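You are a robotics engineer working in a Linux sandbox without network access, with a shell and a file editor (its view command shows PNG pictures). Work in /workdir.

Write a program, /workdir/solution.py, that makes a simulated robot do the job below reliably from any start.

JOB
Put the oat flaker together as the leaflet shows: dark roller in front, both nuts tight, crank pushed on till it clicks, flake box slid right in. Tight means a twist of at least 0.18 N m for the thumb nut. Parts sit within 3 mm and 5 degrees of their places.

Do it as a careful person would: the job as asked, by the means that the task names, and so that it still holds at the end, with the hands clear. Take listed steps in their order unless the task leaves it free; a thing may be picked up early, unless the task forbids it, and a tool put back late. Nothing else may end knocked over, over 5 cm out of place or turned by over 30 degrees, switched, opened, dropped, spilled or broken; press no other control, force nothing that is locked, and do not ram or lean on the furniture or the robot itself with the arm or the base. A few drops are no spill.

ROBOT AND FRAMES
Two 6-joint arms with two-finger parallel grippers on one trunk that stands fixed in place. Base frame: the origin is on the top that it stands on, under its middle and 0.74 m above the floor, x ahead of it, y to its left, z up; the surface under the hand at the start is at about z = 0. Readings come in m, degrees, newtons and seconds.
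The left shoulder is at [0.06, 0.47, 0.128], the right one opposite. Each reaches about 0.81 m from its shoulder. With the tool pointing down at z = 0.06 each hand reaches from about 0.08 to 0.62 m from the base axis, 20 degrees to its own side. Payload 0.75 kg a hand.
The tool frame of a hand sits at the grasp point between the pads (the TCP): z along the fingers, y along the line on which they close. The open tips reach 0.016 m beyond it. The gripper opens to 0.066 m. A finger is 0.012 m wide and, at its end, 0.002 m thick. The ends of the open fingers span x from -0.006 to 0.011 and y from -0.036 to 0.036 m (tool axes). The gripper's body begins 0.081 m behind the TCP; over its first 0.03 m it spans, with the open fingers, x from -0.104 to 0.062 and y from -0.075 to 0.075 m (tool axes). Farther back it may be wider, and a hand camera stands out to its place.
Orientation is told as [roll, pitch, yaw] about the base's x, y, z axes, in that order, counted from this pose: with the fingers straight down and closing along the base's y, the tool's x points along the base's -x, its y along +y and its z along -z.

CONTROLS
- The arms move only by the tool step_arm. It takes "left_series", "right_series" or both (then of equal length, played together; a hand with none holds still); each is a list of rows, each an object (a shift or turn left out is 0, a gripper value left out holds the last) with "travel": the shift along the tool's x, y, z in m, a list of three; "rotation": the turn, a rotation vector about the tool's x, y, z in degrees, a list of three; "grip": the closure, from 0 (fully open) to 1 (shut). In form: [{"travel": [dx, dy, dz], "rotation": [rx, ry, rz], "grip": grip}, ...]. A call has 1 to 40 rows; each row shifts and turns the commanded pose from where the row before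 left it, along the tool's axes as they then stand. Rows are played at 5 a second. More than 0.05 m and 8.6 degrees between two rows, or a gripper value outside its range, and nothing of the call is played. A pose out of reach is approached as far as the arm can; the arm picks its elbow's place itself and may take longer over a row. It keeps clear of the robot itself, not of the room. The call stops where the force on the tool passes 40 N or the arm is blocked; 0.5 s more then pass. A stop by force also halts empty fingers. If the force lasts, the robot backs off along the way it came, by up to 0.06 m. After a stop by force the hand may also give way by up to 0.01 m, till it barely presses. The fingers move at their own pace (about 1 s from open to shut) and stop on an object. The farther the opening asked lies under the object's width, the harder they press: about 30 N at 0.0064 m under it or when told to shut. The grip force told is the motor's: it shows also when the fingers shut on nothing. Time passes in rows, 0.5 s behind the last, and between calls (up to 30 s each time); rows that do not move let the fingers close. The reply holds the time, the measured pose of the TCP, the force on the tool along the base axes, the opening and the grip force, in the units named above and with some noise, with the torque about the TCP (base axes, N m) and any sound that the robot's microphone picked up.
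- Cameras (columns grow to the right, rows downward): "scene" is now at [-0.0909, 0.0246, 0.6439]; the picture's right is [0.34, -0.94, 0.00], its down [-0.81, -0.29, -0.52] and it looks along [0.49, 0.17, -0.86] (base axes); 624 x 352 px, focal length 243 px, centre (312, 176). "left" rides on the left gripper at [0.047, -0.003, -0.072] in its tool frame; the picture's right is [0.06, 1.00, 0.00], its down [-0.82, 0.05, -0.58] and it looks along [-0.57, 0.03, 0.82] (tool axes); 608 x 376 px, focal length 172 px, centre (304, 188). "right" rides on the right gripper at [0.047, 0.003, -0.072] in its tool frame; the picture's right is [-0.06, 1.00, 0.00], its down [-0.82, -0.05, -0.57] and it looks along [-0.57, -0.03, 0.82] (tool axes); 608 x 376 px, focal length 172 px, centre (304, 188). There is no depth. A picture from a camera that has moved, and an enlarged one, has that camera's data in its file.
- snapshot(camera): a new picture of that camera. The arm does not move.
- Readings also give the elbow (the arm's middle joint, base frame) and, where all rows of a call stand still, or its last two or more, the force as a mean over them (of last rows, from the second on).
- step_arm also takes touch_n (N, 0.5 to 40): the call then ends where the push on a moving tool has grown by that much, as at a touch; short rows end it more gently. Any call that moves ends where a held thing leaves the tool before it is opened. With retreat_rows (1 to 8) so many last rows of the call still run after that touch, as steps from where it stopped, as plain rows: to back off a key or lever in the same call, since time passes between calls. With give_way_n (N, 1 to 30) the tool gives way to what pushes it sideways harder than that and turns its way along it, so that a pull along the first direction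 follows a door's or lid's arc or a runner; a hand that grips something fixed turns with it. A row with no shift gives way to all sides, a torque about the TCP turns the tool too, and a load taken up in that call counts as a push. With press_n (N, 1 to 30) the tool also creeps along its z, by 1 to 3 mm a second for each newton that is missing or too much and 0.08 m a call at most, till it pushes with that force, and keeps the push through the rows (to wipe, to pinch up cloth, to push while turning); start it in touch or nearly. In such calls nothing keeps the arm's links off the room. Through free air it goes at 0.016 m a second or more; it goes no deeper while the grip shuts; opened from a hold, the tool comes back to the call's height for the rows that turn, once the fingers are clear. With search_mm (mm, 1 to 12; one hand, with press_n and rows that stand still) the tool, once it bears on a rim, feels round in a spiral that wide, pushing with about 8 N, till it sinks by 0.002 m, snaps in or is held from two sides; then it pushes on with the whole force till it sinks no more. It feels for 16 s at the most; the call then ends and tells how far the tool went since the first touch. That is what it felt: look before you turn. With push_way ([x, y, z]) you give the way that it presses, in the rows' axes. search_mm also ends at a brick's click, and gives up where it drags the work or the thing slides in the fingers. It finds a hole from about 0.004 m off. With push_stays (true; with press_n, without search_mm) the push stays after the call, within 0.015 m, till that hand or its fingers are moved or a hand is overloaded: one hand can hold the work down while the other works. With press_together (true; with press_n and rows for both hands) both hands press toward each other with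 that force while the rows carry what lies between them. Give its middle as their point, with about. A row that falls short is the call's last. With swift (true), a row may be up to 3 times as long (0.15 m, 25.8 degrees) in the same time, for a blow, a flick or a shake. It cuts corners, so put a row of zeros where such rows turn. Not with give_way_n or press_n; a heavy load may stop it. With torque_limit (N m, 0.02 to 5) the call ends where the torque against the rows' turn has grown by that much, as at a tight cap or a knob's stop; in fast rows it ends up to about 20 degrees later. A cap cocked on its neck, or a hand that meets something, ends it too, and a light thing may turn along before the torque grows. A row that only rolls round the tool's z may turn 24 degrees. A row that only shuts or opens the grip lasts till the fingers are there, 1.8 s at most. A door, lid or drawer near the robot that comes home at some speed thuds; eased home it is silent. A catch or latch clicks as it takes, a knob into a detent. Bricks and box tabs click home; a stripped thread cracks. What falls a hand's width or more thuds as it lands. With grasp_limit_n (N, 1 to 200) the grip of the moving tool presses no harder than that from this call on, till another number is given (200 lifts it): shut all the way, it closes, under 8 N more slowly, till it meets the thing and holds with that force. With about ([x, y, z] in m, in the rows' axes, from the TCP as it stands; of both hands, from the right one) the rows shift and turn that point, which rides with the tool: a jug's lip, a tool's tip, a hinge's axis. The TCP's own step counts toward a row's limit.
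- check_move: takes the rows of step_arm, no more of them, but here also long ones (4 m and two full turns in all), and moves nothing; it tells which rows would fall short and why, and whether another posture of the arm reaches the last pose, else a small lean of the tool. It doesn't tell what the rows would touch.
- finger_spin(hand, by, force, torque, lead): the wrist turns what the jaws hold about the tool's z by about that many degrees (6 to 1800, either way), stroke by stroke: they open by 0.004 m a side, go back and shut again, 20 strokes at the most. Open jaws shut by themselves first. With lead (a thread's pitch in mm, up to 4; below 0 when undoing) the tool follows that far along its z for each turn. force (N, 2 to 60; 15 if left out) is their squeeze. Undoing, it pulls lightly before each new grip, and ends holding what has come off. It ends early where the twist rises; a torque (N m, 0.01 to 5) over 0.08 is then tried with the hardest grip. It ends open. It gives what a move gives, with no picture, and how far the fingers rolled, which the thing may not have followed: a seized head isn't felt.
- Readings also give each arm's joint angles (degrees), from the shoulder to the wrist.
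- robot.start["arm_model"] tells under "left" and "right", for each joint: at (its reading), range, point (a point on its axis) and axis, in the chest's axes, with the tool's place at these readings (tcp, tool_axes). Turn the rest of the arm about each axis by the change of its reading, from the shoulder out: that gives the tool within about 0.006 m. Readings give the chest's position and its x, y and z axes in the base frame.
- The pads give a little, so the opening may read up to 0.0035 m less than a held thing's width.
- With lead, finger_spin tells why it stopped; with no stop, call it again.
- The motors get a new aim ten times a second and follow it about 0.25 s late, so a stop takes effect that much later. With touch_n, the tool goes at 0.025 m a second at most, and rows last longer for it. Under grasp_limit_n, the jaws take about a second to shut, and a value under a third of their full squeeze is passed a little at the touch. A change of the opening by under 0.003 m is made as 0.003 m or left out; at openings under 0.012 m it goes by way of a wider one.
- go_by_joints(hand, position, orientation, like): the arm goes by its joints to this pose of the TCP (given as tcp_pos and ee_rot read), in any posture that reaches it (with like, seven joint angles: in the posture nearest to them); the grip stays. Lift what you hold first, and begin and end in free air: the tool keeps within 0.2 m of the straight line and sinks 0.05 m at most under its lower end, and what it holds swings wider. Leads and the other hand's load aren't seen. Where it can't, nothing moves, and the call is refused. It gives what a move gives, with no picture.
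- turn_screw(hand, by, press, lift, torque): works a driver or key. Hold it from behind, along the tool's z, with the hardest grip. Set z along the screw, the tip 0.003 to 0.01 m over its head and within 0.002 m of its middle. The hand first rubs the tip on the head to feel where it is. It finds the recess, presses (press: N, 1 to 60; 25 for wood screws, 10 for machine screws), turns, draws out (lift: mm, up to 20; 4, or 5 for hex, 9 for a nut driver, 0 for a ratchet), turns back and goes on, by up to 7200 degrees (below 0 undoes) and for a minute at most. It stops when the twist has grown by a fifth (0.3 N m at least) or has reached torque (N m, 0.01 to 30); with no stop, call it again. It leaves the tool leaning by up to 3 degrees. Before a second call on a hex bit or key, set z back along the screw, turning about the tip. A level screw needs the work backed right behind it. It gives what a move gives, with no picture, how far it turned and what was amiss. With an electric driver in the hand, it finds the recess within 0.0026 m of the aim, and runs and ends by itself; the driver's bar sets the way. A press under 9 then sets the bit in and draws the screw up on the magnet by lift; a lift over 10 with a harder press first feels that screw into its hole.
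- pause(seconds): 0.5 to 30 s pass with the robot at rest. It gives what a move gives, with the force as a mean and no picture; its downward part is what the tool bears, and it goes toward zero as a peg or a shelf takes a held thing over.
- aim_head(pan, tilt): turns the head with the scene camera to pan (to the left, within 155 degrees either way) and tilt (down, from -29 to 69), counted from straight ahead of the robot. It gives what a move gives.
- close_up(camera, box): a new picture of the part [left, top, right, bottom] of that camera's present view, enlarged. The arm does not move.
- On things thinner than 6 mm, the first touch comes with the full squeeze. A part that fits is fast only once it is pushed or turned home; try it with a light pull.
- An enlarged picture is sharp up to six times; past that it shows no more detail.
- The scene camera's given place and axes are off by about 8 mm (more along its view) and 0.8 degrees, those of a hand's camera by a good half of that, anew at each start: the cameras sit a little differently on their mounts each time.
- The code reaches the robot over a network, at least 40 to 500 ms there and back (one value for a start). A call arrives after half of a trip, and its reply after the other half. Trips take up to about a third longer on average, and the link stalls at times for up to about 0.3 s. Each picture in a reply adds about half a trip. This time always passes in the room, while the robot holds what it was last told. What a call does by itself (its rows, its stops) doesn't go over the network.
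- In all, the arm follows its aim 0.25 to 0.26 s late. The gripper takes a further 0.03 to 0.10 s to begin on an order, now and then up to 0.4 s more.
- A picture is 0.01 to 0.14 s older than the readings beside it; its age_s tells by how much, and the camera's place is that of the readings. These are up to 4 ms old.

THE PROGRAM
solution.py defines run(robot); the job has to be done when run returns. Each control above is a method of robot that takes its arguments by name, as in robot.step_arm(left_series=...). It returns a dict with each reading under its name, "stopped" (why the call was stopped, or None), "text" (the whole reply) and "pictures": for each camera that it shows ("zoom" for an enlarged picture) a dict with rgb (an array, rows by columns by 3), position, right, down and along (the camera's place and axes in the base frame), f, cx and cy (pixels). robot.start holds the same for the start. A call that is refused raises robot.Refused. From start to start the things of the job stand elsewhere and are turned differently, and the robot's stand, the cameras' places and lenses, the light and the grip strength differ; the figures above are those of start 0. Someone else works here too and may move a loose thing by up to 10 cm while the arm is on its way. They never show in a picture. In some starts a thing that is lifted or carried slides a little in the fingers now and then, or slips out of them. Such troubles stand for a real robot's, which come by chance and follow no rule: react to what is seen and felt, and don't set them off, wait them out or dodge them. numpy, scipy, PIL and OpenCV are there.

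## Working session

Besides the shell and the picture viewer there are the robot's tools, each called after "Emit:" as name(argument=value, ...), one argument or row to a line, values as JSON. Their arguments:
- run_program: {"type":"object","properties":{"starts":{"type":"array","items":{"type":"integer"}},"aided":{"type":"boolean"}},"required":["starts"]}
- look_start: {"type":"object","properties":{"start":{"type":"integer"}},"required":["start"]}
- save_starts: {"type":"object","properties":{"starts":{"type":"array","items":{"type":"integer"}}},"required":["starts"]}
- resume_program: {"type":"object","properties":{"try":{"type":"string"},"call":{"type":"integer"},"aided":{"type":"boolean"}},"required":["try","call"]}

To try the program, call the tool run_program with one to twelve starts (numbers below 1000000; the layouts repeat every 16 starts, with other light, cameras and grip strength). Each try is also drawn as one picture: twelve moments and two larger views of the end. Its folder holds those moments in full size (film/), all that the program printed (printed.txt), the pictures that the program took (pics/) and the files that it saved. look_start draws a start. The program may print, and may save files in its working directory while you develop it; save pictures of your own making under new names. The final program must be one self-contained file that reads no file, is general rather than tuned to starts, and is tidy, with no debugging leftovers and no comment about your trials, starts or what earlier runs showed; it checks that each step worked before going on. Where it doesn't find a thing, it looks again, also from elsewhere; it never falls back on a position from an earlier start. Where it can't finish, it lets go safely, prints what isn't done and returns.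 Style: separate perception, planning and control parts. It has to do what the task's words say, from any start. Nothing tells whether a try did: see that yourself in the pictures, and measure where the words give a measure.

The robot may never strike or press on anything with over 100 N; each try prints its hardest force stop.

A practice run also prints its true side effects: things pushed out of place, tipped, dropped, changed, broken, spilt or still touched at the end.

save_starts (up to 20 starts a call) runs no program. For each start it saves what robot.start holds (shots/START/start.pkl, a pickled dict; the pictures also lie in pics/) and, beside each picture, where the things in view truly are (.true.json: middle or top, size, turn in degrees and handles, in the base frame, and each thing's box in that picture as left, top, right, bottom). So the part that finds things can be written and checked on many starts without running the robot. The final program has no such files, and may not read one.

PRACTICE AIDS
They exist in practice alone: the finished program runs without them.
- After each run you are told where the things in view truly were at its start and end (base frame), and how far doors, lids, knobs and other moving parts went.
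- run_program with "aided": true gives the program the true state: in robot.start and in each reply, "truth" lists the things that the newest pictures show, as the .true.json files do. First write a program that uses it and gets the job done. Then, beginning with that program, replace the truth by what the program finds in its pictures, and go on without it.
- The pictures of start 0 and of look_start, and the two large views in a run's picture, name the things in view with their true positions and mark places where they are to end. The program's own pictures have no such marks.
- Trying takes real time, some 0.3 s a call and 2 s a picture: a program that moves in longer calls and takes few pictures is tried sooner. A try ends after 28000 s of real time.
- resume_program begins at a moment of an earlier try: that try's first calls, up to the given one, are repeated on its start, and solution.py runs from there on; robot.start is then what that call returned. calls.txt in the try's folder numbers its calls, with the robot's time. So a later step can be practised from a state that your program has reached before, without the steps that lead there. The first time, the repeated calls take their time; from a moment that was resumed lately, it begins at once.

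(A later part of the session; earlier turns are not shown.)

```bash
cd /workdir && cat src/10_geometry.py src/20_shapes.py
```

```text
import contextlib
import functools
import itertools

import cv2
import numpy as np
from scipy.spatial.transform import Rotation

MM = 0.001
DEG = np.pi / 180
X, Y, Z = np.eye(3)
HANDS = ("left", "right")


class Trouble(Exception):
    """A step did not work out."""


class Mishap(Trouble):
    """A thing has moved or slipped, through no fault of the plan."""


# ======================================================================================
# Geometry: poses are 4 x 4 matrices, twists are (shift, rotation vector)
# ======================================================================================

def turn(vector):
    return Rotation.from_rotvec(vector).as_matrix()


def rotvec(matrix):
    return Rotation.from_matrix(matrix[:3, :3]).as_rotvec()


def pose(place=(0, 0, 0), axes=None):
    T = np.eye(4)
    T[:3, 3] = place
    if axes is not None:
        T[:3, :3] = axes
    return T


def shift(x=0.0, y=0.0, z=0.0):
    """A pure shift, given in millimetres."""
    return pose(np.array([x, y, z], float) * MM)


def spin(axis, degrees):
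    return pose(axes=turn(axis * degrees * DEG))


def inv(T):
    return pose(-T[:3, :3].T @ T[:3, 3], T[:3, :3].T)


def apply(T, points):
    return np.asarray(points) @ T[:3, :3].T + T[:3, 3]


def nudge(T, twist):
    """Shift T and turn it about its own origin, both along the outer frame's axes."""
    return pose(T[:3, 3] + twist[:3], turn(twist[3:]) @ T[:3, :3])


def gap(start, end):
    """The twist that nudges start into end."""
    return np.r_[end[:3, 3] - start[:3, 3], rotvec(end[:3, :3] @ start[:3, :3].T)]


def carry(start, end):
    """The matrix that restates a twist about the point start as one about the point end."""
    M = np.eye(6)
    M[:3, 3:] = np.cross(np.eye(3), end - start).T
    return M


def turned(T):
    """The matrix that restates a twist along T's axes as one along the outer frame's."""
    return np.kron(np.eye(2), T[:3, :3])


def norm(vector):
    return float(np.linalg.norm(vector))


def unit(vector):
    return vector / np.maximum(np.linalg.norm(vector, axis=-1, keepdims=True), 1e-12)


def heading(T):
    """The direction of T's x axis seen from above, in degrees."""
    return np.arctan2(T[1, 0], T[0, 0]) / DEG


def spread(mm, degrees):
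    """Standard deviations of a twist."""
    return np.r_[np.ones(3) * mm * MM, np.ones(3) * degrees * DEG]


# ======================================================================================
# Shapes: every thing is a union of convex pieces; sizes are in millimetres
# ======================================================================================

class Piece:
    """The convex solid between two polygons that have equally many corners."""

    def __init__(self, low, high, stuff):
        low, high = np.array(low, float) * MM, np.array(high, float) * MM
        self.stuff = stuff
        self.corners = np.vstack([low, high])
        count = len(low)
        ahead = np.roll(np.arange(count), -1)
        sides = np.cross(high[ahead] - low, high - low[ahead])
        caps = [np.cross(ring[1] - ring[0], ring[2] - ring[1]) for ring in (low, high)]
        normals = unit(np.vstack([sides, unit(np.array(caps) / MM ** 2)]) / MM ** 2)
        anchors = np.vstack([low, low[:1], high[:1]])
        outward = np.sign(np.sum(normals * (anchors - self.corners.mean(0)), axis=1))
        self.normals = normals * outward[:, None]
        self.offsets = np.sum(self.normals * anchors, axis=1)
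        self.edges = []
        for i, j in enumerate(ahead):
            n = self.normals
            self.edges += [(low[i], low[j], n[i], n[count]), (high[i], high[j], n[i], n[count + 1]),
                           (low[j], high[j], n[i], n[j])]

    def holds(self, points):
        return np.all(points @ self.normals.T <= self.offsets, axis=-1)

    def meets(self, eye, rays, margin):
        """At what multiple of each ray from eye this piece, grown by margin, begins; infinite where the ray misses."""
        room = self.offsets + margin - self.normals @ eye
        rate = rays @ self.normals.T
        with np.errstate(divide="ignore", invalid="ignore"):
            cut = room / rate
        enter = np.where(rate < 0, cut, 0).max(1)
        return np.where(enter < np.where(rate > 0, cut, np.inf).min(1), enter, np.inf)


def at_level(outline, axis, level):
    return np.insert(np.array(outline, float), axis, level, axis=1)


def prism(outline, axis, span, stuff, far_outline=None):
    far = outline if far_outline is None else far_outline
    return Piece(at_level(outline, axis, span[0]), at_level(far, axis, span[1]), stuff)


def oblong(a, b):
    return [(a[0], b[0]), (a[1], b[0]), (a[1], b[1]), (a[0], b[1])]


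def block(x, y, z, stuff):
    return prism(oblong(x, y), 2, z, stuff)


def circle(centre, radius, count=32):
    angles = np.arange(count) * 2 * np.pi / count
    return np.array(centre) + radius * np.c_[np.cos(angles), np.sin(angles)]


def rod(axis, centre, radius, span, stuff):
    return prism(circle(centre, radius, 32 if radius > 5 else 20), axis, span, stuff)


def rim(axis, centre, radius, level, facing, stuff):
    """The edge round a hole in a face whose normal points along facing (+1 or -1) times the axis."""
    ring = at_level(circle(centre, radius, 24), axis, level) * MM
    inward = unit(ring.mean(0) - ring)
    return [(ring[i - 1], ring[i], np.eye(3)[axis] * facing, inward[i], stuff) for i in range(len(ring))]


def opening(x, y, level, stuff):
    """The edge round an oblong opening in a top face."""
    ring = at_level(oblong(x, y), 2, level) * MM
    return [(ring[i - 1], ring[i], Z, unit(ring.mean(0) - (ring[i - 1] + ring[i]) / 2), stuff) for i in range(4)]


def thinned(points, spacing):
    return points[np.unique(np.round(points / spacing), axis=0, return_index=True)[1]]


class Shape:
    """Pieces, and points along those of their edges that can show in a picture."""

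    def __init__(self, pieces, rims=(), spacing=1.0):
        self.pieces = pieces
        self.corners = np.vstack([piece.corners for piece in pieces])
        self.middle = (self.corners.min(0) + self.corners.max(0)) / 2
        self.radius = np.linalg.norm(self.corners - self.middle, axis=1).max()
        self.stuffs = sorted({piece.stuff for piece in pieces})
        edges = [edge + (piece.stuff,) for piece in pieces for edge in piece.edges]
        rows = []
        for index, (a, b, first, second, stuff) in enumerate(edges + list(rims)):
            count = max(1, round(norm(b - a) / (spacing * MM)))
            for part in (np.arange(count) + 0.5) / count:
                rows.append(np.r_[a + part * (b - a), unit(b - a), first, second,
                                  self.stuffs.index(stuff), index >= len(edges)])
        rows = np.array(rows)
        self.skin = thinned(np.vstack([self.corners, rows[:, :3]]), 5 * MM)
        rows = rows[(rows[:, 13] > 0) | self._stands_out(rows[:, :3], rows[:, 3:6], rows[:, 6:9], rows[:, 9:12])]
        self.points, self.tangents, self.first, self.second = np.split(rows[:, :12], 4, axis=1)
        self.stuff = rows[:, 12].astype(int)
        self.sharp = np.sum(self.first * self.second, axis=1) < np.cos(30 * DEG)

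    def _stands_out(self, points, tangents, first, second):
        """Edges that no other piece covers or carries on."""
        covered = np.zeros(len(points), bool)
        for own, other in ((first, second), (second, first)):
            along = unit(np.cross(tangents, own))
            along *= -np.sign(np.sum(along * other, axis=1))[:, None]
            probe = points + 0.3 * MM * along + 0.1 * MM * own
            for piece in self.pieces:
                covered |= piece.holds(probe)
        return ~covered

    def meets(self, eye, rays, margin):
        """Per piece, at what multiple of each ray from eye it begins."""
        return np.array([piece.meets(eye, rays, margin) for piece in self.pieces])

    def hides(self, eye, points, margin):
        return self.meets(eye, points - eye, margin).min(0) < 1

    def distance(self, points):
        """How far the points lie outside the shape, at the least; below 0 inside."""
        return np.min([(points @ piece.normals.T - piece.offsets).max(1) for piece in self.pieces], axis=0)


PLATE_TOP, SLOT_FLOOR, WALL_TOP, BLOCK_TOP, STUD_TOP = 6, 93.2, 140, 152, 168
SLOT_X, WALL_Y, STUD_X = 18.5, 39, 76
AXLE_Z, SHAFT_END, LID, NUT_SEAT, CRANK_SEAT = SLOT_FLOOR + 4.5, 73, 4, 157.7, 56
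MOUTH, CHANNEL = -90, 152
BOX_SEAT = shift(MOUTH + CHANNEL, 0, PLATE_TOP)


def make_body():
    """Origin on the table between the slots; x to the back, the crank's side is -y."""
    pieces = [block((-125, 90), (-70, 70), (0, PLATE_TOP), "wood")]
    for side in ((31, 47), (-47, -31)):
        outlines = [oblong((-90, 90), (PLATE_TOP, SLOT_FLOOR)),
                    [(-13, SLOT_FLOOR), (13, SLOT_FLOOR), (13, WALL_TOP - 6), (10.1, WALL_TOP),
                     (-10.1, WALL_TOP), (-13, WALL_TOP - 6)]]
        for end in (1, -1):
            outlines.append([(24 * end, SLOT_FLOOR), (90 * end, SLOT_FLOOR), (90 * end, WALL_TOP),
                             (26.9 * end, WALL_TOP), (24 * end, WALL_TOP - 6)])
        pieces += [prism(outline, 1, side, "wood") for outline in outlines]
    pieces += [block((-90, -62), (-31, 31), (100, BLOCK_TOP), "wood"),
               block((62, 90), (-31, 31), (PLATE_TOP, BLOCK_TOP), "wood")]
    pieces += [rod(2, (x, 0), 3, (BLOCK_TOP, STUD_TOP), "steel") for x in (-STUD_X, STUD_X)]
    return Shape(pieces, spacing=2.0)


def make_roller(stuff, drives):
    """Origin in the middle of the drum, the shaft along y; the crank's end is -y."""
    pieces = [rod(1, (0, 0), 18, (-29, 29), stuff), rod(1, (0, 0), 4.5, (-SHAFT_END if drives else -56, 56), "steel")]
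    return Shape(pieces + ([rod(1, (0, 0), 8.3, (-55.8, -50), "brass")] if drives else []))


def make_keeper():
    """Origin between the feet, the bar along x."""
    pieces = [block((-30, 30), (-8, 8), (37, 48), "white")]
    for x in (-SLOT_X, SLOT_X):
        leg = [(x - 5, 37), (x - 5, 3.5), (x - 3.8, 0), (x + 3.8, 0), (x + 5, 3.5), (x + 5, 37)]
        pieces.append(prism(leg, 1, (-8, 8), "white"))
    return Shape(pieces)


def make_hopper():
    """Origin under the middle of the lid, the holes along x."""
    mouth = oblong((-36, 36), (-28, 28))
    pieces = [block((-90, 90), (-47, 47), (0, LID), "green"), prism(mouth, 2, (30, 56), "green"),
              prism(oblong((-14, 14), (-14, 14)), 2, (LID, 30), "green", mouth)]
    holes = [edge for x in (-STUD_X, STUD_X) for edge in rim(2, (x, 0), 3.45, LID, 1, "green")]
    return Shape(pieces, holes + opening((-33, 33), (-25, 25), 56, "green"), spacing=1.5)


def make_nut():
    """Origin in the middle of the lower face."""
    chamfer = prism(circle((0, 0), 13), 2, (13.1, 14), "brass", circle((0, 0), 12.1))
    return Shape([rod(2, (0, 0), 13, (4.9, 13.1), "brass"), chamfer, rod(2, (0, 0), 6.8, (0, 4.9), "brass")],
                 rim(2, (0, 0), 4.1, 14, 1, "brass"))


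def make_crank():
    """Origin in the mouth of the socket, which faces +y; the arm runs along x."""
    return Shape([rod(1, (0, 0), 9.8, (-28, 0), "black"), block((0, 68.5), (-27.5, -22.5), (-6.7, 6.7), "black"),
                  rod(1, (62, 0), 10.1, (-77.5, -27.5), "red")])


def make_box():
    """Origin under the middle of the tray's nose; the knob is at -x."""
    return Shape([block((-150, 0), (-29, 29), (0, 43.5), "wood"), block((-178, -150), (-8, 8), (16, 35), "red")],
                 opening((-145.2, -4.8), (-24.2, 24.2), 43.5, "wood"), spacing=1.5)


def make_rest():
    """The board that the rollers lie on; origin under its middle."""
    return Shape([block((-70, 70), (-40, 40), (0, 12), "wood")], spacing=2.0)


def make_leaflet():
    """Origin in the middle of the lower edge; the sheet leans back along x."""
    sheet = prism([(0, 1), (150, 265), (153, 264), (3, 1)], 1, (-210, 210), "white")
    return Shape([sheet, block((3, 193), (-210, 210), (0, 1), "white")], spacing=5.0)


def make_stand(grow=0):
    """The robot's own camera mast, with its foot grown by so much, and the feet of its arms."""
    pieces = [rod(2, (0, 0), 52 + grow, (0, 25 + grow), "black"), rod(2, (0, 0), 38 + grow, (25, 70 + grow), "black"),
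              prism(circle((0, 0), 28), 2, (70, 500), "black", circle((-80, 0), 28))]
    for y in (470, -470):
        pieces += [rod(2, (60, y), 108, (0, 20), "black"), rod(2, (60, y), 70, (20, 160), "black")]
    return Shape(pieces, spacing=30.0)


FINGER_TIP, PAD_X, FULL_OPENING = 15.5, 3.5, 66


def finger(opening, side, back):
    """The tapering part of a finger in the tool's frame, from back to the tip."""
    tip, slope = np.array([-0.8, 9.0, 0.15, 1.75]), np.array([-0.347, 0.211, 0.093, 0.412])
    ends = [oblong(v[:2], side * (opening / 2 + v[2:])) for v in (tip + slope * (FINGER_TIP - back), tip)]
    return prism(ends[0], 2, (back, FINGER_TIP), "black", ends[1])


def make_fingertips(opening):
    """The straight front parts of the fingers; only their outline shows in a picture."""
    shape = Shape([finger(opening, side, -25) for side in (1, -1)])
    shape.sharp[:] = False
    return shape


@functools.lru_cache(maxsize=None)
def make_hand(opening, whole=True):
    """The fingers in the tool's frame; whole adds the rail, the cameras and the motor."""
    pieces = []
    for side in (1, -1):
        pieces += [finger(opening, side, -48),
                   block((-23, 25), side * (opening / 2 + np.array([6, 31])), (-81, -45), "black")]
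    if whole:
        pieces += [block((-24, 24), (-75, 75), (-111, -81), "black"), block((24, 62), (-13, 13), (-100, -64), "black"),
                   block((-113, -56), (-24, 24), (-140, -94), "black"), block((-60, 32), (-35, 35), (-180, -111), "black")]
    return Shape(pieces, spacing=5.0)


BODY, KEEPER, HOPPER, NUT, CRANK, BOX = make_body(), make_keeper(), make_hopper(), make_nut(), make_crank(), make_box()
DARK_ROLLER, PALE_ROLLER = make_roller("black", True), make_roller("white", False)
REST, LEAFLET, STAND, KEEP_OUT = make_rest(), make_leaflet(), make_stand(), make_stand(9)
HOUSING = np.array([corner for corner in make_hand(FULL_OPENING).corners if corner[2] < -0.05])
```

```bash
cd /workdir && cat src/30_vision.py src/35_search.py
```

```text
# ======================================================================================
# Perception: pictures, colours, and fitting shapes to what the pictures show
# ======================================================================================

HUES = {"wood": (-63, -26, 0.13), "brass": (-110, -64, 0.15), "red": (-24, 12, 0.38), "green": (-166, -120, 0.16)}


class Picture:
    """A picture with its camera's pose; tint is the table top's colour in that camera."""

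    def __init__(self, data, camera=None, tint=None):
        self.f, self.cx, self.cy = data["f"], data["cx"] - 0.5, data["cy"] - 0.5
        self.camera = camera
        if camera is None:
            axes = Rotation.from_matrix(np.c_[data["right"], data["down"], data["along"]]).as_matrix()
            self.camera = pose(data["position"], axes)
        self.rgb = np.asarray(data["rgb"], np.float32)
        self.height, self.width = self.rgb.shape[:2]
        self.smooth = cv2.GaussianBlur(self.rgb, (0, 0), 0.7)
        self.tone = np.log(self.smooth + 25)
        self.valid = np.ones((self.height, self.width), bool)
        self.tint = self.table_colour() if tint is None else tint

    def chroma(self):
        level = np.log(self.smooth + 8)
        return level[..., 0] - level[..., 1], level[..., 2] - level[..., 1], self.smooth[..., 1]

    def table_colour(self):
        red, blue, green = self.chroma()
        top = (red < -0.2) & (blue > -0.17) & (green > 50)
        return np.median([red[top], blue[top], green[top]], axis=1) if top.sum() > 500 else np.array([-0.37, 0, 110])

    def mask(self, stuff):
        """The pixels that have this stuff's colour, with the table top as the measure of the light."""
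        red, blue, green = self.chroma()
        red, blue, light = red - self.tint[0] - 0.35, blue - self.tint[1] + 0.025, green / self.tint[2]
        hue, depth = np.arctan2(blue, red) / DEG, np.hypot(red, blue)
        if stuff in HUES:
            low, high, least = HUES[stuff]
            return (hue > low) & (hue < high) & (depth > least) & (self.smooth.max(2) > 14)
        if stuff == "black":
            return (light < 0.25) | (light < 0.7) & (depth < 0.22)
        return (light > 0.75) & (depth < 0.17)

    def towards(self, point, radius, size):
        """What a camera at the same place would see that has a ball round point fill a square picture."""
        sight = point - self.camera[:3, 3]
        right = unit(np.cross(self.camera[:3, 1], sight))
        axes = np.c_[right, np.cross(unit(sight), right), unit(sight)]
        f = size / 2 * norm(sight) / radius
        grid = np.stack(np.meshgrid(*[(np.arange(size) + 0.5 - size / 2) / f] * 2) + (np.ones((size, size)),), axis=2)
        pixels = self.project(self.camera[:3, 3] + grid @ axes.T)
        source = cv2.GaussianBlur(self.rgb, (0, 0), 0.35 * self.f / f) if self.f > 1.5 * f else self.rgb
        view = Picture(dict(rgb=sample(source, pixels), f=f, cx=size / 2, cy=size / 2),
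                       pose(self.camera[:3, 3], axes), self.tint)
        view.valid = self.shows(pixels)
        return view

    def project(self, points):
        local = apply(inv(self.camera), points)
        depth = np.maximum(local[..., 2:], 1e-3)
        return local[..., :2] / depth * self.f + (self.cx, self.cy)

    def rays(self, pixels):
        flat = (np.asarray(pixels, float) - (self.cx, self.cy)) / self.f
        return np.insert(flat, 2, 1.0, axis=-1) @ self.camera[:3, :3].T

    def on_level(self, pixels, z):
        rays, eye = self.rays(pixels), self.camera[:3, 3]
        return eye + rays * (z - eye[2]) / np.minimum(rays[..., 2:], -1e-3)

    def pixel_size(self, point):
        return max((point - self.camera[:3, 3]) @ self.camera[:3, 2], 0.03) / self.f

    def shows(self, pixels, border=0):
        return np.all((pixels > border) & (pixels < np.array([self.width, self.height]) - 1 - border), axis=-1)

    def outline(self, shape, T, stuff=None, grow=0):
        """The mask of the pixels that the shape covers."""
        mask = np.zeros((self.height, self.width), np.uint8)
        for piece in shape.pieces:
            if stuff is None or piece.stuff == stuff:
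                corners = apply(T, piece.corners)
                if np.max((corners - self.camera[:3, 3]) @ self.camera[:3, 2]) < 0:
                    continue
                pixels = np.clip(self.project(corners), -2e4, 2e4)
                cv2.fillConvexPoly(mask, cv2.convexHull(np.round(pixels * 8).astype(np.int32)), 1, shift=3)
        return cv2.dilate(mask, np.ones((2 * grow + 1,) * 2, np.uint8)) if grow else mask


def sample(image, pixels):
    pixels = pixels.astype(np.float32)
    return cv2.remap(image, pixels[..., 0], pixels[..., 1], cv2.INTER_LINEAR, borderMode=cv2.BORDER_REPLICATE)


def visible_edges(picture, shape, T, screens, most=500):
    """Indices of the shape's edge points that the picture shows; screens are (shape, pose, margin)."""
    eye = apply(inv(T), picture.camera[:3, 3])
    sight = unit(eye - shape.points)
    a, b = np.sum(sight * shape.first, axis=1), np.sum(sight * shape.second, axis=1)
    chosen = np.where(shape.sharp, np.maximum(a, b) > 0.05, a * b < 0)
    chosen &= np.abs(np.sum(sight * shape.tangents, axis=1)) < 0.97
    local = apply(inv(picture.camera) @ T, shape.points)
    pixels = picture.project(apply(T, shape.points))
    index = np.flatnonzero(chosen & picture.shows(pixels, 3) & (local[:, 2] > 0.02))
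    if len(index) > 2 * most:
        index = index[np.linspace(0, len(index) - 1, 2 * most).astype(int)]
    index = index[~shape.hides(eye, shape.points[index] + MM * sight[index], -0.05 * MM)]
    for other, place, margin in screens:
        into = inv(place) @ T
        lifted = shape.points[index] + (MM + max(margin, 0)) * sight[index]
        index = index[~other.hides(apply(into, eye), apply(into, lifted), margin)]
    return index


class Trace:
    """The colour steps that lie across a shape's edges in one picture."""

    def __init__(self, picture, shape, T, screens, reach):
        self.picture = picture
        index = visible_edges(picture, shape, T, screens)
        self.points = shape.points[index]
        self.count = len(index)
        if not self.count:
            return
        self.pixels = picture.project(apply(T, self.points))
        along = unit(picture.project(apply(T, self.points + 1e-4 * shape.tangents[index])) - self.pixels)
        self.across = np.c_[-along[:, 1], along[:, 0]]
        offsets = np.arange(-reach - 2, reach + 3)
        line = self.pixels[:, None] + offsets[None, :, None] * self.across[:, None]
        tone = sum(sample(picture.tone, line + k * along[:, None]) for k in (-2, -1, 0, 1, 2)) / 5
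        step = np.linalg.norm(tone[:, 2:] - tone[:, :-2], axis=2)
        before, here, after = step[:, :-2], step[:, 1:-1], step[:, 2:]
        peak = (here >= before) & (here > after) & (here > 0.04) & picture.shows(line[:, 2:-2])
        self.offsets = offsets[2:-2] + 0.5 * (after - before) / np.maximum(2 * here - before - after, 1e-6)
        self.strength = np.where(peak, here / (here + 0.15), 0)

    def match(self, T, width):
        """Per edge point: how far off the likeliest step lies, its weight, and the rate per twist of T."""
        camera, world = self.picture.camera, apply(T, self.points)
        moved = np.sum((self.picture.project(world) - self.pixels) * self.across, axis=1)
        miss = self.offsets - moved[:, None]
        weight = self.strength * np.exp(-0.5 * (miss / width) ** 2)
        best = np.arange(self.count), weight.argmax(1)
        local = apply(inv(camera), world)
        pull = np.c_[self.across, -np.sum(self.across * local[:, :2], axis=1) / local[:, 2]]
        pull = (pull * self.picture.f / local[:, 2:]) @ camera[:3, :3].T
        return miss[best], weight[best], np.c_[pull, np.cross(world - T[:3, 3], pull)]


class Fit:
    """A fitted pose, what the pictures alone tell of it, and the share of its edges that were found."""

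    def __init__(self, T, information, support, count):
        self.pose, self.information, self.support, self.count = T, information, support, count

    def covariance(self):
        return np.linalg.inv(self.information + np.diag(spread(100, 30) ** -2))


def fit_shape(pictures, shape, guess, doubt, screens=(), widths=(6, 3, 1.5, 1.0), start=None):
    """Move the shape from guess, which is trusted to within doubt, until its edges lie on the pictures'."""
    T = guess if start is None else start
    prior = np.diag(1 / doubt ** 2) if doubt.ndim == 1 else np.linalg.inv(doubt)
    information, found, count = np.zeros((6, 6)), 0, 0
    for width in widths:
        traces = [Trace(picture, shape, T, screens, int(2.5 * width + 2)) for picture in pictures]
        traces = [trace for trace in traces if trace.count]
        for _ in range(5):
            information, push, found, count = np.zeros((6, 6)), np.zeros(6), 0, 0
            for trace in traces:
                miss, weight, rate = trace.match(T, width)
                found += np.sum((weight > 0) & (np.abs(miss) < 1.5))
                count += trace.count
                weight = weight * min(1.0, 60 / trace.count) / width ** 2
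                information += rate.T @ (rate * weight[:, None])
                push += rate.T @ (weight * miss)
            T = nudge(T, np.linalg.solve(information + prior, push + prior @ gap(T, guess)))
    return Fit(T, information, found / max(count, 1), count)


def match_outline(view, shape, poses, screens, slack):
    """Slide the shape's coloured outline, in each of the poses, up to slack pixels over the view.

    Gives (score, pose, pixel shift) for each pose, the best first. A score of 1 means that all of the outline
    has the right colour and nothing round it has."""
    eye, middle = view.camera[:3, 3], apply(poses[0], shape.middle)
    stuffs = [stuff for stuff in shape.stuffs if stuff != "steel"]
    clear, votes = view.valid.copy(), {stuff: view.mask(stuff) for stuff in stuffs}
    for other, place, _ in screens:
        skin = apply(place, other.skin)
        if skin[:, 2].max() > min(middle[2], eye[2]) and np.linalg.norm(skin - eye, axis=1).min() < norm(middle - eye):
            clear &= view.outline(other, place, grow=1) == 0
        for stuff in set(stuffs) & set(other.stuffs):
            votes[stuff] &= view.outline(other, place, stuff, grow=1) == 0
    votes = {stuff: np.pad((mask & clear).astype(np.float32), slack) for stuff, mask in votes.items()}
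    unseen = np.pad((~clear).astype(np.float32), slack, constant_values=1)
    results = []
    for T in poses:
        whole = view.outline(shape, T)
        total, shares = 0, 0
        for stuff in stuffs:
            inner = view.outline(shape, T, stuff)
            ring = cv2.dilate(inner, np.ones((9, 9), np.uint8)) & ~whole
            if inner.sum() < 8:
                continue
            weights = (inner / inner.sum() - ring / max(ring.sum(), 1)).astype(np.float32)
            hidden = cv2.matchTemplate(unseen, (inner / inner.sum()).astype(np.float32), cv2.TM_CCORR)
            share = np.sqrt(inner.sum())
            total += share * cv2.matchTemplate(votes[stuff], weights, cv2.TM_CCORR) / np.sqrt(np.maximum(1 - hidden, 0.2))
            shares += share
        if shares:
            _, score, _, where = cv2.minMaxLoc(total / shares)
            results.append((score, T, np.array(where) - slack))
    return sorted(results, key=lambda result: -result[0])


def colour_match(picture, shape, T, screens):
    """How far the shape's colours show where they should and not round it (up to 1), and the share of it in view."""
    view = picture.towards(apply(T, shape.middle), 1.2 * shape.radius, 80)
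    eye, rays = view.camera[:3, 3], view.rays(np.indices((80, 80))[::-1].reshape(2, -1).T)

    def depths(solid, place, margin):
        return solid.meets(apply(inv(place), eye), rays @ place[:3, :3], margin).reshape(-1, 80, 80)

    own = depths(shape, T, 0)
    whole, front = np.isfinite(own.min(0)), np.array([piece.stuff for piece in shape.pieces])[own.argmin(0)]
    clear, alike = view.valid.copy(), {stuff: np.zeros_like(whole) for stuff in shape.stuffs}
    for other, place, margin in screens:
        for piece, depth in zip(other.pieces, depths(other, place, max(margin, 0))):
            clear &= ~whole | (depth > own.min(0) - 2 * MM)
            if piece.stuff in alike:
                alike[piece.stuff] |= np.isfinite(depth)
    total, shares = 0, 0
    for stuff in set(shape.stuffs) - {"steel"}:
        inner, mask = whole & clear & (front == stuff), view.mask(stuff)
        ring = (cv2.dilate(inner.astype(np.uint8), np.ones((7, 7), np.uint8)) > 0) & ~whole & clear & ~alike[stuff]
        if inner.sum() > 12:
            total += np.sqrt(inner.sum()) * (mask[inner].mean() - mask[ring].sum() / max(ring.sum(), 20))
            shares += np.sqrt(inner.sum())
    return total / max(shares, 1), (whole & clear).sum() / max(whole.sum(), 1)


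def swing(view, pixels):
    """The turn about the camera that moves the middle of the view by so many pixels."""
    return view.camera @ pose(axes=turn(np.array([-pixels[1], pixels[0], 0]) / view.f)) @ inv(view.camera)


def catch(picture, shape, guess, screens):
    """The shape's pose in a picture whose camera may be turned by several degrees from where it is read."""
    view = picture.towards(apply(guess, shape.middle), 1.35 * shape.radius, 120)
    rolls = [view.camera @ spin(Z, roll) @ inv(view.camera) @ guess for roll in range(-9, 10, 3)]
    fits = [fit_shape([picture], shape, swing(view, pixels) @ T, spread(15, 5), screens, (8, 6, 4, 3, 2, 1.5, 1, 1))
            for _, T, pixels in match_outline(view, shape, rolls, screens, 18)[:3]]
    return max(fits, key=lambda fit: fit.support, default=Fit(guess, np.zeros((6, 6)), 0, 0))


def track(picture, shape, guess, doubt, screens):
    """Fit a shape whose pose is known to within the covariance doubt, searching as widely as that calls for."""
    sizes = np.sqrt(np.diag(doubt))
    play = sizes[:3].max() + 0.5 * sizes[3:].max() * shape.radius
    rough = np.clip(play / picture.pixel_size(apply(guess, shape.middle)), 2, 12)
    fits = [fit_shape([picture], shape, guess, doubt, screens, np.geomspace(rough, 1, 5))]
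    if fits[0].support < 0.85:
        fits.append(fit_shape([picture], shape, guess, 4 * doubt, screens, np.geomspace(2.5 * rough, 1, 8)))
    return max(fits, key=lambda fit: fit.support)


def track_nut(picture, guess, doubt, screens, start):
    """Fit a nut in an enlarged picture. Either edge of its chamfer can pass for the other, so try several distances."""
    ray = unit(start[:3, 3] - picture.camera[:3, 3])
    fits = [fit_shape([picture], NUT, guess, doubt, screens, (9, 6, 4, 2.5, 1.5, 1.2), pose(ray * mm * MM) @ start)
            for mm in (0, -3, 3, -7, 7)]
    return max(fits, key=lambda fit: fit.support)


def find_mount(data, nominal, opening):
    """Where a hand's camera truly sits in the tool's frame, from the outline of the fingers in its picture."""
    picture, fingers = Picture(data, nominal), make_fingertips(opening)
    dark = (picture.rgb.max(2) < 0.4 * picture.tint[2]).astype(np.float32) - 0.5
    u, v = np.round(picture.project(np.array([PAD_X, 0, FINGER_TIP]) * MM)).astype(int)
    rows, columns, slack = slice(v - 27, v + 48), slice(u - 115, u + 115), 30
    starts = []
    for depth in range(-9, 10, 3):
        T = pose(nominal[:3, 2] * depth * MM)
        inner = picture.outline(fingers, T).astype(np.float32)
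        pattern = (2 * inner - cv2.dilate(inner, np.ones((15, 15))))[rows, columns]
        window = dark[rows.start - slack:rows.stop + slack, columns.start - slack:columns.stop + slack]
        _, score, _, where = cv2.minMaxLoc(cv2.matchTemplate(window, pattern, cv2.TM_CCORR))
        across = nominal[:3, :2] @ (np.array(where) - slack) * picture.pixel_size(FINGER_TIP * MM * Z)
        starts.append((score / np.abs(pattern).sum(), pose(across) @ T))
    fits = [fit_shape([picture], fingers, T, spread(4, 0.01), widths=(4, 3, 2, 1.5, 1, 1))
            for _, T in sorted(starts, key=lambda start: -start[0])[:3]]
    best = max(fits, key=lambda fit: fit.support)
    return inv(best.pose) @ nominal, best.support


# ======================================================================================
# Perception: finding things on the table
# ======================================================================================

TABLE = np.array([[-0.03, -0.56], [0.72, 0.62]])
FLAT = np.array([1, 1, 0.15, 0.15, 0.15, 1])
ON_TABLE = spread(5, 6) * FLAT
CONVINCING = 0.4


class Thing:
    """Something on the table: its shape, the colour that gives it away, and the turn after which it looks the same.

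    Rests are the poses in which it lies as a rule, falls those in which it may lie once it has fallen."""

    def __init__(self, name, shape, stuff, period, rests=(np.eye(4),), falls=()):
        self.name, self.shape, self.stuff, self.period = name, shape, stuff, period
        self.rests, self.falls = list(rests), [lying(shape, T) for T in falls]
        self.fixture = shape in (BODY, LEAFLET, REST)
        self.rolls = shape in (DARK_ROLLER, PALE_ROLLER)
        self.mark = next(piece for piece in shape.pieces if piece.stuff == stuff).corners.mean(0)
        self.pose, self.seated, self.clues, self.failures = None, False, [], []

    def lose(self, near):
        """Forget the pose; near is where to look first."""
        self.pose, self.seated, self.clues = None, False, [near * [1, 1, 0]]

    def reach(self):
        """The radius round the middle of its coloured patch within which all of it lies, with room to spare."""
        return 1.4 * np.linalg.norm(self.shape.corners - self.mark, axis=1).max() + 0.012


def lying(shape, T):
    """The shape turned by T and set down on the table."""
    return pose(-Z * apply(T, shape.corners)[:, 2].min()) @ T


def make_things():
    rollers = [shift(z=26), shift(z=18)]
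    things = [Thing("body", BODY, "wood", 360), Thing("leaflet", LEAFLET, "white", 360),
              Thing("pale roller", PALE_ROLLER, "white", 180, rollers),
              Thing("dark roller", DARK_ROLLER, "black", 360, rollers),
              Thing("hopper", HOPPER, "green", 180), Thing("flake box", BOX, "wood", 360),
              Thing("crank", CRANK, "red", 360, [shift(z=10), shift(z=10) @ spin(X, 180)]),
              Thing("roller rest", REST, "wood", 180)]
    for which in ("first", "second"):
        things += [Thing(which + " keeper", KEEPER, "white", 180, falls=[spin(X, angle) for angle in (90, 180)]),
                   Thing(which + " nut", NUT, "brass", 15, falls=[spin(Y, angle) for angle in (90, 180, 38)])]
    return {thing.name: thing for thing in things}


def on_table(points):
    return np.all((points[..., :2] > TABLE[0]) & (points[..., :2] < TABLE[1]), axis=-1)


def free_mask(picture, stuff, level, screens):
    """Pixels of the stuff's colour that lie over the table and belong to none of the screens."""
    pixels = np.stack(np.meshgrid(np.arange(picture.width), np.arange(picture.height)), axis=2)
    mask = picture.mask(stuff) & on_table(picture.on_level(pixels, level))
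    for shape, T, margin in screens:
        mask &= picture.outline(shape, T, grow=int(margin > 0) + 1) == 0
    return mask


def seeds(picture, thing, screens):
    """Places on the table where patches of the thing's colour show, those of the likeliest size first."""
    rest = thing.rests[0]
    level = apply(rest, thing.mark)[2]
    mask = cv2.morphologyEx(free_mask(picture, thing.stuff, level, screens).astype(np.uint8), cv2.MORPH_CLOSE,
                            np.ones((3, 3), np.uint8))
    _, _, stats, centres = cv2.connectedComponentsWithStats(mask)
    found = []
    for area, centre in zip(stats[1:, cv2.CC_STAT_AREA], centres[1:]):
        place = picture.on_level(centre, level)
        guess = pose(place - apply(rest, thing.mark)) @ rest
        share = area / max(picture.outline(thing.shape, guess, thing.stuff).sum(), 1)
        if area >= 5 and 0.08 < share < 4:
            found.append((abs(np.log(share)), place))
    return [place for _, place in sorted(found, key=lambda seed: seed[0])[:6]]


def match_on_table(picture, thing, rest, seed, screens):
    """The best (score, pose) pairs for the thing lying near the seed."""
    mark = apply(rest, thing.mark)
    seed = picture.on_level(picture.project(seed), mark[2])
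    view = picture.towards(seed, thing.reach(), 96)
    yaws = np.arange(0, thing.period if rest is thing.rests[0] else 360, 15 if thing.shape.radius < 0.06 else 7.5)
    guesses = [pose(seed) @ spin(Z, yaw) @ pose(-mark) @ rest for yaw in yaws]
    return [(score, pose(view.on_level(view.project(seed) + pixels, seed[2]) - seed) @ T)
            for score, T, pixels in match_outline(view, thing.shape, guesses, screens, 20)[:3]]


def merit(picture, shape, fit, screens):
    """How well a fit agrees with the picture, in its edges and in its colours: from 0 to 1."""
    if fit.count < 20:
        return 0
    view = picture.towards(apply(fit.pose, shape.middle), 1.3 * shape.radius, 96)
    colours = match_outline(view, shape, [fit.pose], screens, 0)
    return fit.support * colours[0][0] if colours else 0


def recognise(picture, thing, rest, seed, screens):
    """(merit, pose) of the best fit for the thing lying near the seed."""
    results = [(0, None)]
    for score, guess in match_on_table(picture, thing, rest, seed, screens):
        if score > 0.2:
            rough = np.clip((2 * MM + 0.04 * thing.shape.radius) / picture.pixel_size(seed), 2, 14)
            fit = fit_shape([picture], thing.shape, guess, 1.3 * ON_TABLE, screens, np.geomspace(rough, 1, 7))
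            results.append((merit(picture, thing.shape, fit, screens), fit.pose))
    return max(results, key=lambda result: result[0])


def still_there(picture, thing, screens):
    """False if much of the thing's place is in view and does not have its colour."""
    inner = picture.outline(thing.shape, thing.pose, thing.stuff) > 0
    shown = inner.copy()
    for shape, T, _ in screens:
        if shape is not REST:
            shown &= picture.outline(shape, T, grow=1) == 0
    return shown.sum() <= 0.5 * inner.sum() or picture.mask(thing.stuff)[shown].mean() > 0.3


def fit_standing(picture, shape, seed, upright, doubt, screens):
    """Fit a large thing that stands round the seed, turned by up to 45 degrees from the pose upright."""
    view = picture.towards(seed, 1.3 * shape.radius, 120)
    guesses = [pose(seed) @ spin(Z, yaw) @ pose(-seed) @ upright for yaw in range(-45, 46, 5)]
    fits = []
    for _, T, pixels in match_outline(view, shape, guesses, screens, 25)[:4]:
        guess = pose(view.on_level(view.project(seed) + pixels, seed[2]) - seed) @ T
        fits.append(fit_shape([picture], shape, guess, doubt, screens, np.geomspace(11, 1, 9)))
    return max(fits, key=lambda fit: fit.support)


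def broadest_patch(picture, stuff, level, size, screens):
    """The place over the table round which most of the stuff's colour shows."""
    mask = free_mask(picture, stuff, level, screens).astype(np.float32)
    side = int(size / picture.pixel_size(np.array([0.4, 0, level])))
    return picture.on_level(np.array(cv2.minMaxLoc(cv2.blur(mask, (side, side)))[3]), level)


def levelling(camera, body):
    """The correction to a camera's pose that makes the body, as that camera sees it, stand on the table."""
    eye = camera[:3, 3]
    upright = pose(eye) @ pose(axes=turn(np.cross(body[:3, 2], Z))) @ pose(-eye)
    way = 0.3 * camera[:3, 2] - Z
    return pose(-way * (upright @ body)[2, 3] / way[2]) @ upright
```

```bash
cd /workdir && cat src/50_kinematics.py src/55_paths.py src/70_arm.py
```

```text
# ======================================================================================
# Planning: the arm's kinematics
# ======================================================================================

DOWN = np.diag([-1.0, 1.0, -1.0])


def tool_pose(reading, side):
    axes = Rotation.from_euler("xyz", reading[side + "_ee_rot"], degrees=True).as_matrix() @ DOWN
    return pose(reading[side + "_tcp_pos"], axes)


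def pointing_down(place, yaw):
    return pose(place, turn(Z * yaw * DEG) @ DOWN)


class Linkage:
    """Waist, shoulder, elbow and a three-axis wrist, as the robot's arm model describes them."""

    def __init__(self, start, side):
        model = start["arm_model"][side]
        points = np.array(model["point"])
        self.shoulder = points[1] + np.round(start["chest position"], 3)
        self.sense = np.sign(model["axis"][0][2])
        self.upper, self.fore = norm(points[3] - points[1]), norm(points[5] - points[3])
        self.hand = norm(np.array(model["tcp"]) - points[5])
        out = turn(Z * self.sense * model["at"][0] * DEG) @ X
        self.crook = np.arctan2((points[3] - points[1]) @ out, points[3, 2] - points[1, 2]) - model["at"][1] * DEG
        self.limits = np.delete(model["range"], 2, axis=0) * DEG

    def frames(self, q):
        """The frames after each joint, then the tool's."""
        axes = (Z * self.sense, Y, Y, Z * self.sense, Y, Z * self.sense)
        upper = self.upper * np.array([np.sin(self.crook), 0, np.cos(self.crook)])
        links = (self.shoulder, 0 * Z, upper, self.fore * Z, 0 * Z, 0 * Z)
        frames, T = [], np.eye(4)
        for link, rotation in zip(links, turn(np.array(axes) * np.asarray(q)[:, None])):
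            T = T @ pose(link, rotation)
            frames.append(T)
        return frames + [T @ pose(self.hand * Z)]

    def forward(self, q):
        return self.frames(q)[-1]

    def jacobian(self, q):
        frames = self.frames(q)
        axes = [T[:3, :3] @ axis for T, axis in zip(frames, (Z * self.sense, Y, Y, Z * self.sense, Y, Z * self.sense))]
        return np.array([np.r_[np.cross(a, frames[-1][:3, 3] - T[:3, 3]), a] for a, T in zip(axes, frames)]).T

    def inverse(self, T):
        """Joint angles with the elbow up, or None out of reach."""
        wrist = T[:3, 3] - self.hand * T[:3, 2] - self.shoulder
        bend = (wrist @ wrist - self.upper ** 2 - self.fore ** 2) / (2 * self.upper * self.fore)
        if abs(bend) > 1:
            return None
        bend, waist = np.arccos(bend), np.arctan2(wrist[1], wrist[0])
        lean = np.arctan2(np.hypot(*wrist[:2]), wrist[2]) - np.arctan2(
            self.fore * np.sin(bend), self.upper + self.fore * np.cos(bend))
        rest = (turn(Z * waist) @ turn(Y * (lean + bend))).T @ T[:3, :3]
        roll, spin_ = np.arctan2(rest[1, 2], rest[0, 2]), np.arctan2(rest[2, 1], -rest[2, 0])
        return np.array([waist * self.sense, lean - self.crook, bend + self.crook, roll * self.sense,
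                         np.arccos(np.clip(rest[2, 2], -1, 1)), spin_ * self.sense])

    def slack(self, q):
        """By how many degrees the posture keeps off the joints' ends, a straight elbow and a straight wrist."""
        ends = np.minimum(q - self.limits[:, 0], self.limits[:, 1] - q)
        return min(ends.min(), (q[2] - self.crook - 20 * DEG) / 3, q[4] - 20 * DEG) / DEG


class Gauge:
    """Where a hand truly is at given joint angles, as learnt from its camera by a Kalman filter.

    The state holds offsets of the joints, of the tool and of the arm's foot, and a remainder that only holds near
    the present posture."""

    LOCAL = spread(1.0, 0.25)

    def __init__(self, linkage):
        self.linkage = linkage
        sizes = np.r_[np.full(6, 2 * DEG), spread(1, 0.4), np.array([10, 10, 4]) * MM, DEG, self.LOCAL]
        self.covariance = np.diag(sizes ** 2)
        self._set(np.zeros(len(sizes)))

    def _set(self, state):
        self.state = state
        self.offsets, tool, foot, self.local = np.split(state, [6, 12, 16])
        self.tool_offset, self.foot = nudge(np.eye(4), tool), pose(foot[:3], turn(Z * foot[3]))

    def tool(self, q):
        return nudge(self.foot @ self.linkage.forward(q + self.offsets) @ self.tool_offset, self.local)

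    def joints(self, T):
        q = self.linkage.inverse(inv(self.foot) @ nudge(T, -self.local) @ inv(self.tool_offset))
        return None if q is None else q - self.offsets

    def _rate(self, q):
        T = self.tool(q)
        foot = carry(np.zeros(3), T[:3, 3])[:, [0, 1, 2, 5]]
        return np.c_[self.linkage.jacobian(q + self.offsets), turned(T), foot, np.eye(6)]

    def doubt(self, q, point):
        """The covariance of the hand's pose, as a twist about the point."""
        rate = carry(self.tool(q)[:3, 3], point) @ self._rate(q)
        return rate @ self.covariance @ rate.T

    def learn(self, q, point, twist, covariance):
        """Take in that the hand was seen to be off by the twist about the point."""
        rate = carry(self.tool(q)[:3, 3], point) @ self._rate(q)
        noise = covariance + np.diag(spread(0.15, 0.04) ** 2)
        gain = self.covariance @ rate.T @ np.linalg.inv(rate @ self.covariance @ rate.T + noise)
        self.covariance = (np.eye(len(gain)) - gain @ rate) @ self.covariance
        self._set(self.state + gain @ twist)

    def forget(self, travel):
        """The remainder fades as the joints move by travel."""
        kept = 0.985 * np.exp(-norm(travel) / (60 * DEG))
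        scale = np.r_[np.ones(16), np.full(6, kept)]
        self.covariance = self.covariance * np.outer(scale, scale)
        self.covariance[16:, 16:] += np.diag(self.LOCAL ** 2) * (1 - kept ** 2)
        self._set(self.state * scale)


# ======================================================================================
# Planning: room for the hand, and ways through the air
# ======================================================================================

FAR = 0.05


def separation(first, first_pose, second, second_pose):
    """The distance between two shapes, up to FAR; below 0 where they overlap."""
    relative = inv(first_pose) @ second_pose
    least = FAR
    for solid, other, T in ((first, second, relative), (second, first, inv(relative))):
        points = apply(T, other.skin)
        near = np.all((points > solid.corners.min(0) - least) & (points < solid.corners.max(0) + least), axis=1)
        if near.any():
            least = min(least, solid.distance(points[near]).min())
    return least


def room(movers, obstacles):
    """The least distance between any of the movers and any of the obstacles; both are (shape, pose) pairs."""
    least = FAR
    for (first, a), (second, b) in itertools.product(movers, obstacles):
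        if norm(apply(a, first.middle) - apply(b, second.middle)) < first.radius + second.radius + least:
            least = min(least, separation(first, a, second, b))
    return least


def lowest(movers):
    return min(apply(T, shape.corners)[:, 2].min() for shape, T in movers)


def hand_at(tool, opening):
    return make_hand(2 * round(opening / 2)), tool


def arm_room(gauge, q, obstacles):
    """The least distance from the forearm and the wrist to the obstacles and the table."""
    frames = gauge.linkage.frames(q + gauge.offsets)
    points = apply(gauge.foot, np.linspace(frames[2][:3, 3], frames[4][:3, 3], 9))
    distances = [shape.distance(apply(inv(T), points)).min() for shape, T in obstacles]
    return min(distances + [points[:, 2].min()]) - 0.042


def between(linkage, postures, shift_step, turn_step):
    """Postures along straight lines in joint space, no farther apart than the steps; the first is left out."""
    dense = []
    for start, end in zip(postures, postures[1:]):
        tools = [linkage.forward(start + part * (end - start)) for part in np.linspace(0, 1, 5)]
        moves = [gap(a, b) for a, b in zip(tools, tools[1:])]
        count = 4 * max(max(norm(move[:3]) / shift_step, norm(move[3:]) / turn_step) for move in moves)
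        dense += list(np.linspace(start, end, int(count) + 2)[1:])
    return dense


class Router:
    """Finds a way for one arm, with the given opening and load, past the obstacles."""

    MARGIN = 0.018

    def __init__(self, gauge, opening, load, obstacles):
        self.gauge, self.opening, self.load, self.obstacles = gauge, opening, load, obstacles

    def movers(self, q):
        tool = self.gauge.tool(q)
        return [hand_at(tool, self.opening)] + [(shape, tool @ hold) for shape, hold in self.load]

    def room(self, q):
        movers = self.movers(q)
        return min(room(movers, self.obstacles), lowest(movers), arm_room(self.gauge, q, self.obstacles))

    def raised(self, q, height):
        """The posture lifted till the hand and its load are above height."""
        rise = height - lowest(self.movers(q))
        if rise <= 0:
            return q
        tool = self.gauge.tool(q)
        lifted = self.gauge.joints(pose(Z * rise) @ tool)
        if lifted is not None and self.gauge.linkage.slack(lifted) > 0:
            return lifted
        return q - np.eye(6)[1] * rise / np.hypot(*(tool[:2, 3] - self.gauge.linkage.shoulder[:2]))

    def candidates(self, start, goal):
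        yield [start, goal]
        ends = [(self.raised(start, height), self.raised(goal, height)) for height in (0.08, 0.13, 0.2, 0.24, 0.29)]
        for a, b in ends:
            yield [start, a, b, goal]
        chance = np.random.default_rng(0)
        for _ in range(150):
            a, b = (ends[chance.integers(len(ends))][end] for end in (0, 1))
            top = ends[chance.integers(2, len(ends))]
            parts = chance.uniform(0, 1, (1, 6)) if chance.integers(2) else np.array([[0.0], [1.0]])
            vias = top[0] + parts * (top[1] - top[0]) + chance.normal(0, [7, 7, 9, 0, 0, 0], (len(parts), 6)) * DEG
            if all(self.gauge.linkage.slack(via) > 0 and self.room(via) > self.MARGIN for via in vias):
                yield [start, a, *vias, b, goal]

    def way(self, start, goal):
        """Postures from start to goal, and how tight the way is, from 0 to 1.

        Close to either end it is enough not to come nearer to things than there."""
        ends = [(self.gauge.tool(q)[:3, 3], self.room(q) - 3 * MM) for q in (start, goal)]
        best, best_lack = None, np.inf
        for tried, postures in enumerate(self.candidates(start, goal)):
            lack = 0
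            for q in between(self.gauge.linkage, postures, 0.016, 8 * DEG):
                place = self.gauge.tool(q)[:3, 3]
                wanted = min([self.MARGIN] + [had + 0.08 * norm(place - end) for end, had in ends])
                lack = max(lack, (wanted - self.room(q)) / max(wanted - 5 * MM, 8 * MM))
                if lack >= best_lack:
                    break
            if lack < best_lack:
                best, best_lack = postures, lack
            if best_lack <= 0.007 * max(0, tried - 6):
                break
        if best_lack > 1:
            raise Trouble("there is no free way for the arm")
        return best, best_lack


# ======================================================================================
# Control: one arm with its gripper and camera
# ======================================================================================

PLAY = np.array([0.12, 1.1, 0.3, 0.2, 0.2, 0.22]) * DEG
RUN_UP = np.array([0.5, -1.0, -1.2, -1.3, 1.2, 1.2]) * DEG
STIFFNESS = np.array([105, 250, 250, 40, 100, 19])
EASING = (0.75, 0.5, 0.3, 0.15, 0.05)


class Arm:
    """Moves by joint angles. Friction lets each joint trail its aim by up to PLAY, so the aim leads by that much."""

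    def __init__(self, robot, side):
        self.robot, self.side = robot, side
        self.linkage = Linkage(robot.start, side)
        self.gauge = Gauge(self.linkage)
        picture = robot.start["pictures"][side]
        self.nominal = inv(tool_pose(robot.start, side)) @ Picture(picture).camera
        self.mount, _ = find_mount(picture, self.nominal, robot.start[side + "_width"] / MM)
        self.tint, self.calibrated = Picture(picture).tint, False
        self.held, self.hold, self.taken = None, None, None
        outward = np.sign(self.linkage.shoulder[1])
        self.parking = self.linkage.inverse(pointing_down([0.27, 0.42 * outward, 0.29], -70 * outward))
        self.q, self.clicked, self.asked, self.way_out = None, False, FULL_OPENING, Z
        self._read(robot.start)
        self.aim = self.q.copy()

    def _read(self, reply):
        side = self.side
        self._stands_at(tool_pose(reply, side), np.delete(reply[side + "_joint angles"], 2) * DEG)
        self.opening = reply[side + "_width"] / MM
        self.wrench = np.r_[reply[side + "_contact_force"], reply[side + "_wrist_torque"]]
        self.text = reply["text"]
        self.clicked |= any(line.startswith("heard") and ("snap" in line or "click" in line) for line in self.text.split("\n"))

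    def _stands_at(self, T, otherwise):
        q = self.linkage.inverse(T)
        q = otherwise if q is None else q
        if self.q is not None:
            self.gauge.forget(q - self.q)
        self.q = q

    def tool(self):
        return self.gauge.tool(self.q)

    def load(self):
        """The held thing as a list of (shape, pose in the tool's frame)."""
        return [(self.held.shape, self.hold)] if self.held else []

    def posture(self, T):
        q = self.gauge.joints(T)
        if q is None or self.linkage.slack(q) < -4:
            raise Trouble(f"the {self.side} hand does not reach that far")
        return q

    def picture(self, box=None):
        """A picture from the hand's camera, or of a part of its view, with the camera's pose as the gauge has it."""
        if box is None:
            data = self.robot.snapshot(camera=self.side)["pictures"][self.side]
        else:
            data = self.robot.close_up(camera=self.side, box=box)["pictures"]["zoom"]
        picture = Picture(data, tint=None if box is None and self.held is None else self.tint)
        self._stands_at(picture.camera @ inv(self.nominal), self.q)
        picture.camera, self.tint = self.tool() @ self.mount, picture.tint
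        return picture

    def send(self, aims, openings=(), **options):
        """Take the aim through the postures and the fingers through the openings, one row each.

        Gives the reason for a stop, or None."""
        rows, last, width = [], self.linkage.forward(self.aim), self.opening
        for q, opening in itertools.zip_longest(aims, openings):
            T = self.linkage.forward(q)
            step, last = inv(last) @ T, T
            rows.append({"travel": step[:3, 3].round(7).tolist(), "rotation": (rotvec(step) / DEG).round(5).tolist()})
            if opening is not None:
                rows[-1]["grip"], self.asked = float(np.clip(1 - opening / FULL_OPENING, 0, 1)), opening
        for first in range(0, len(rows), 40):
            reply = self.robot.step_arm(**{self.side + "_series": rows[first:first + 40]}, **options)
            self._read(reply)
            stop = reply["stopped"] or ("out of reach" if "out of reach" in self.text else None)
            if stop:
                say("   STOP", stop)  # dev
                self.aim = self.q.copy()
                self._check_load(width, "left the tool" in stop)
                return stop
        self.aim = np.array(aims[-1])
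        self._check_load(width)
        return None

    def _check_load(self, width, told=False):
        if self.held and (told or self.opening < min(width - 4, 0.6 * width)):
            thing, self.held = self.held, None
            thing.lose(self.tool()[:3, 3])
            raise Mishap(f"the {thing.name} slipped out of the fingers")

    def follow(self, postures, step=0.035, opening=None, free=True, **options):
        """Go through the postures to the last. In free air, where the joints end tells how far the aim is ahead."""
        start = self.q
        path = between(self.linkage, [start] + list(postures), step, 7.5 * DEG * min(1, step / 0.02))
        lead, way, aims = self.aim - start, np.zeros(6), []
        for last, q in zip([start] + path, path):
            moves = np.abs(q - last) > 1e-4
            way = np.where(moves, np.sign(q - last), way)
            lead = np.where(moves, way * PLAY, lead)
            aims.append(q + lead)
        stop = self.send(between(self.linkage, [self.aim] + aims, 0.048, 8.3 * DEG) + aims[-1:], [opening], **options)
        if free and not stop:
            trust = np.clip(0.6 + norm(path[-1] - start) / (60 * DEG), 0, 1)
            self.aim = self.aim + trust * np.abs(way) * (self.q + way * PLAY - self.aim)
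        say("   move", self.side, "dq", np.round((path[-1] - start) / DEG, 2), "err", np.round((self.q - path[-1]) / DEG, 2), "F", self.wrench[:3], level=2)  # dev
        return stop

    def line(self, start, end):
        """Postures that take the tool straight from one pose to the other."""
        twist = gap(start, end)
        count = int(norm(twist[:3]) / 0.02) + 1
        return [self.posture(nudge(start, twist * (i + 1) / count)) for i in range(count)]

    def straight(self, T, step=0.02, **options):
        return self.follow(self.line(self.tool(), T), step, **options)

    def glide(self, start, end, **options):
        """Go to the pose start and ease from there into end.

        Joints stick and then jump on short moves, so each is given a run-up that it is done with halfway."""
        first, last = self.posture(start), self.posture(end)
        way = np.where(np.abs(first - last) > 0.1 * DEG, np.sign(first - last), np.sign(RUN_UP))
        extra = way * np.maximum(np.abs(RUN_UP) - np.abs(first - last), 0)
        path = [self.posture(nudge(end, gap(end, start) * part)) + extra * max(0, 2 * part - 1) for part in EASING]
        return self.follow([first + extra] + path + [last], 0.012, **options)

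    def withdraw(self, mm, way=None):
        """Draw back along the way, or else off a grasp, by up to mm: as far as the arm reaches."""
        for part in (1, 0.75, 0.5, 0.25):
            goal = backed(self.tool(), part * mm) if way is None else pose(way * part * mm * MM) @ self.tool()
            q = self.gauge.joints(goal)
            if q is not None and self.linkage.slack(q) > -2:
                self.straight(goal)
                break

    def error(self, T, point):
        """The twist about the point from the tool's pose to T."""
        local = pose(apply(inv(T), point))
        return gap(self.tool() @ local, T @ local)

    def grip(self, opening, **options):
        """Set the fingers to the opening; 0 shuts them on whatever is between them."""
        self.send([self.aim], [opening], **options)

    def rest_at(self, T):
        """Aim right at the pose that the tool has come to, lest the joints creep on after their lead."""
        self.send([self.posture(T)])

    def press(self, way, force):
        """Creep along the way till the push reaches the force. A touch then tells the aim where the arm stands."""
        series, along = self.side + "_series", self.tool()[:3, :3].T @ way
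        self._read(self.robot.step_arm(**{series: [{}] * 20}, press_n=force, push_way=along.tolist(), give_way_n=2))
        say("   pressed", self.wrench)  # dev
        self._read(self.robot.step_arm(**{series: [{"travel": (2 * MM * along).tolist()}] * 6}, touch_n=1))
        say("   touched", self.wrench)  # dev
        self.aim = self.q.copy()

    def pushing(self, q, point, force):
        """The aim at which the arm, held up in the posture q, pushes on the point with the force."""
        rate = carry(self.gauge.tool(q)[:3, 3], point) @ self.linkage.jacobian(q)
        give = rate[:3].T @ force / STIFFNESS
        return q + give + np.clip(2 * give, -PLAY, PLAY)

    def rolled(self, q, degrees):
        """The posture with the last joint turned on about the tool's z."""
        return q + np.eye(6)[5] * self.linkage.sense * degrees * DEG

    def twist(self):
        """The torque with which the last joint turns the tool on about its z."""
        return -self.wrench[3:] @ self.tool()[:3, 2]

    def release(self, opening):
        self.held, self.way_out = None, Z
        self.grip(opening)
```

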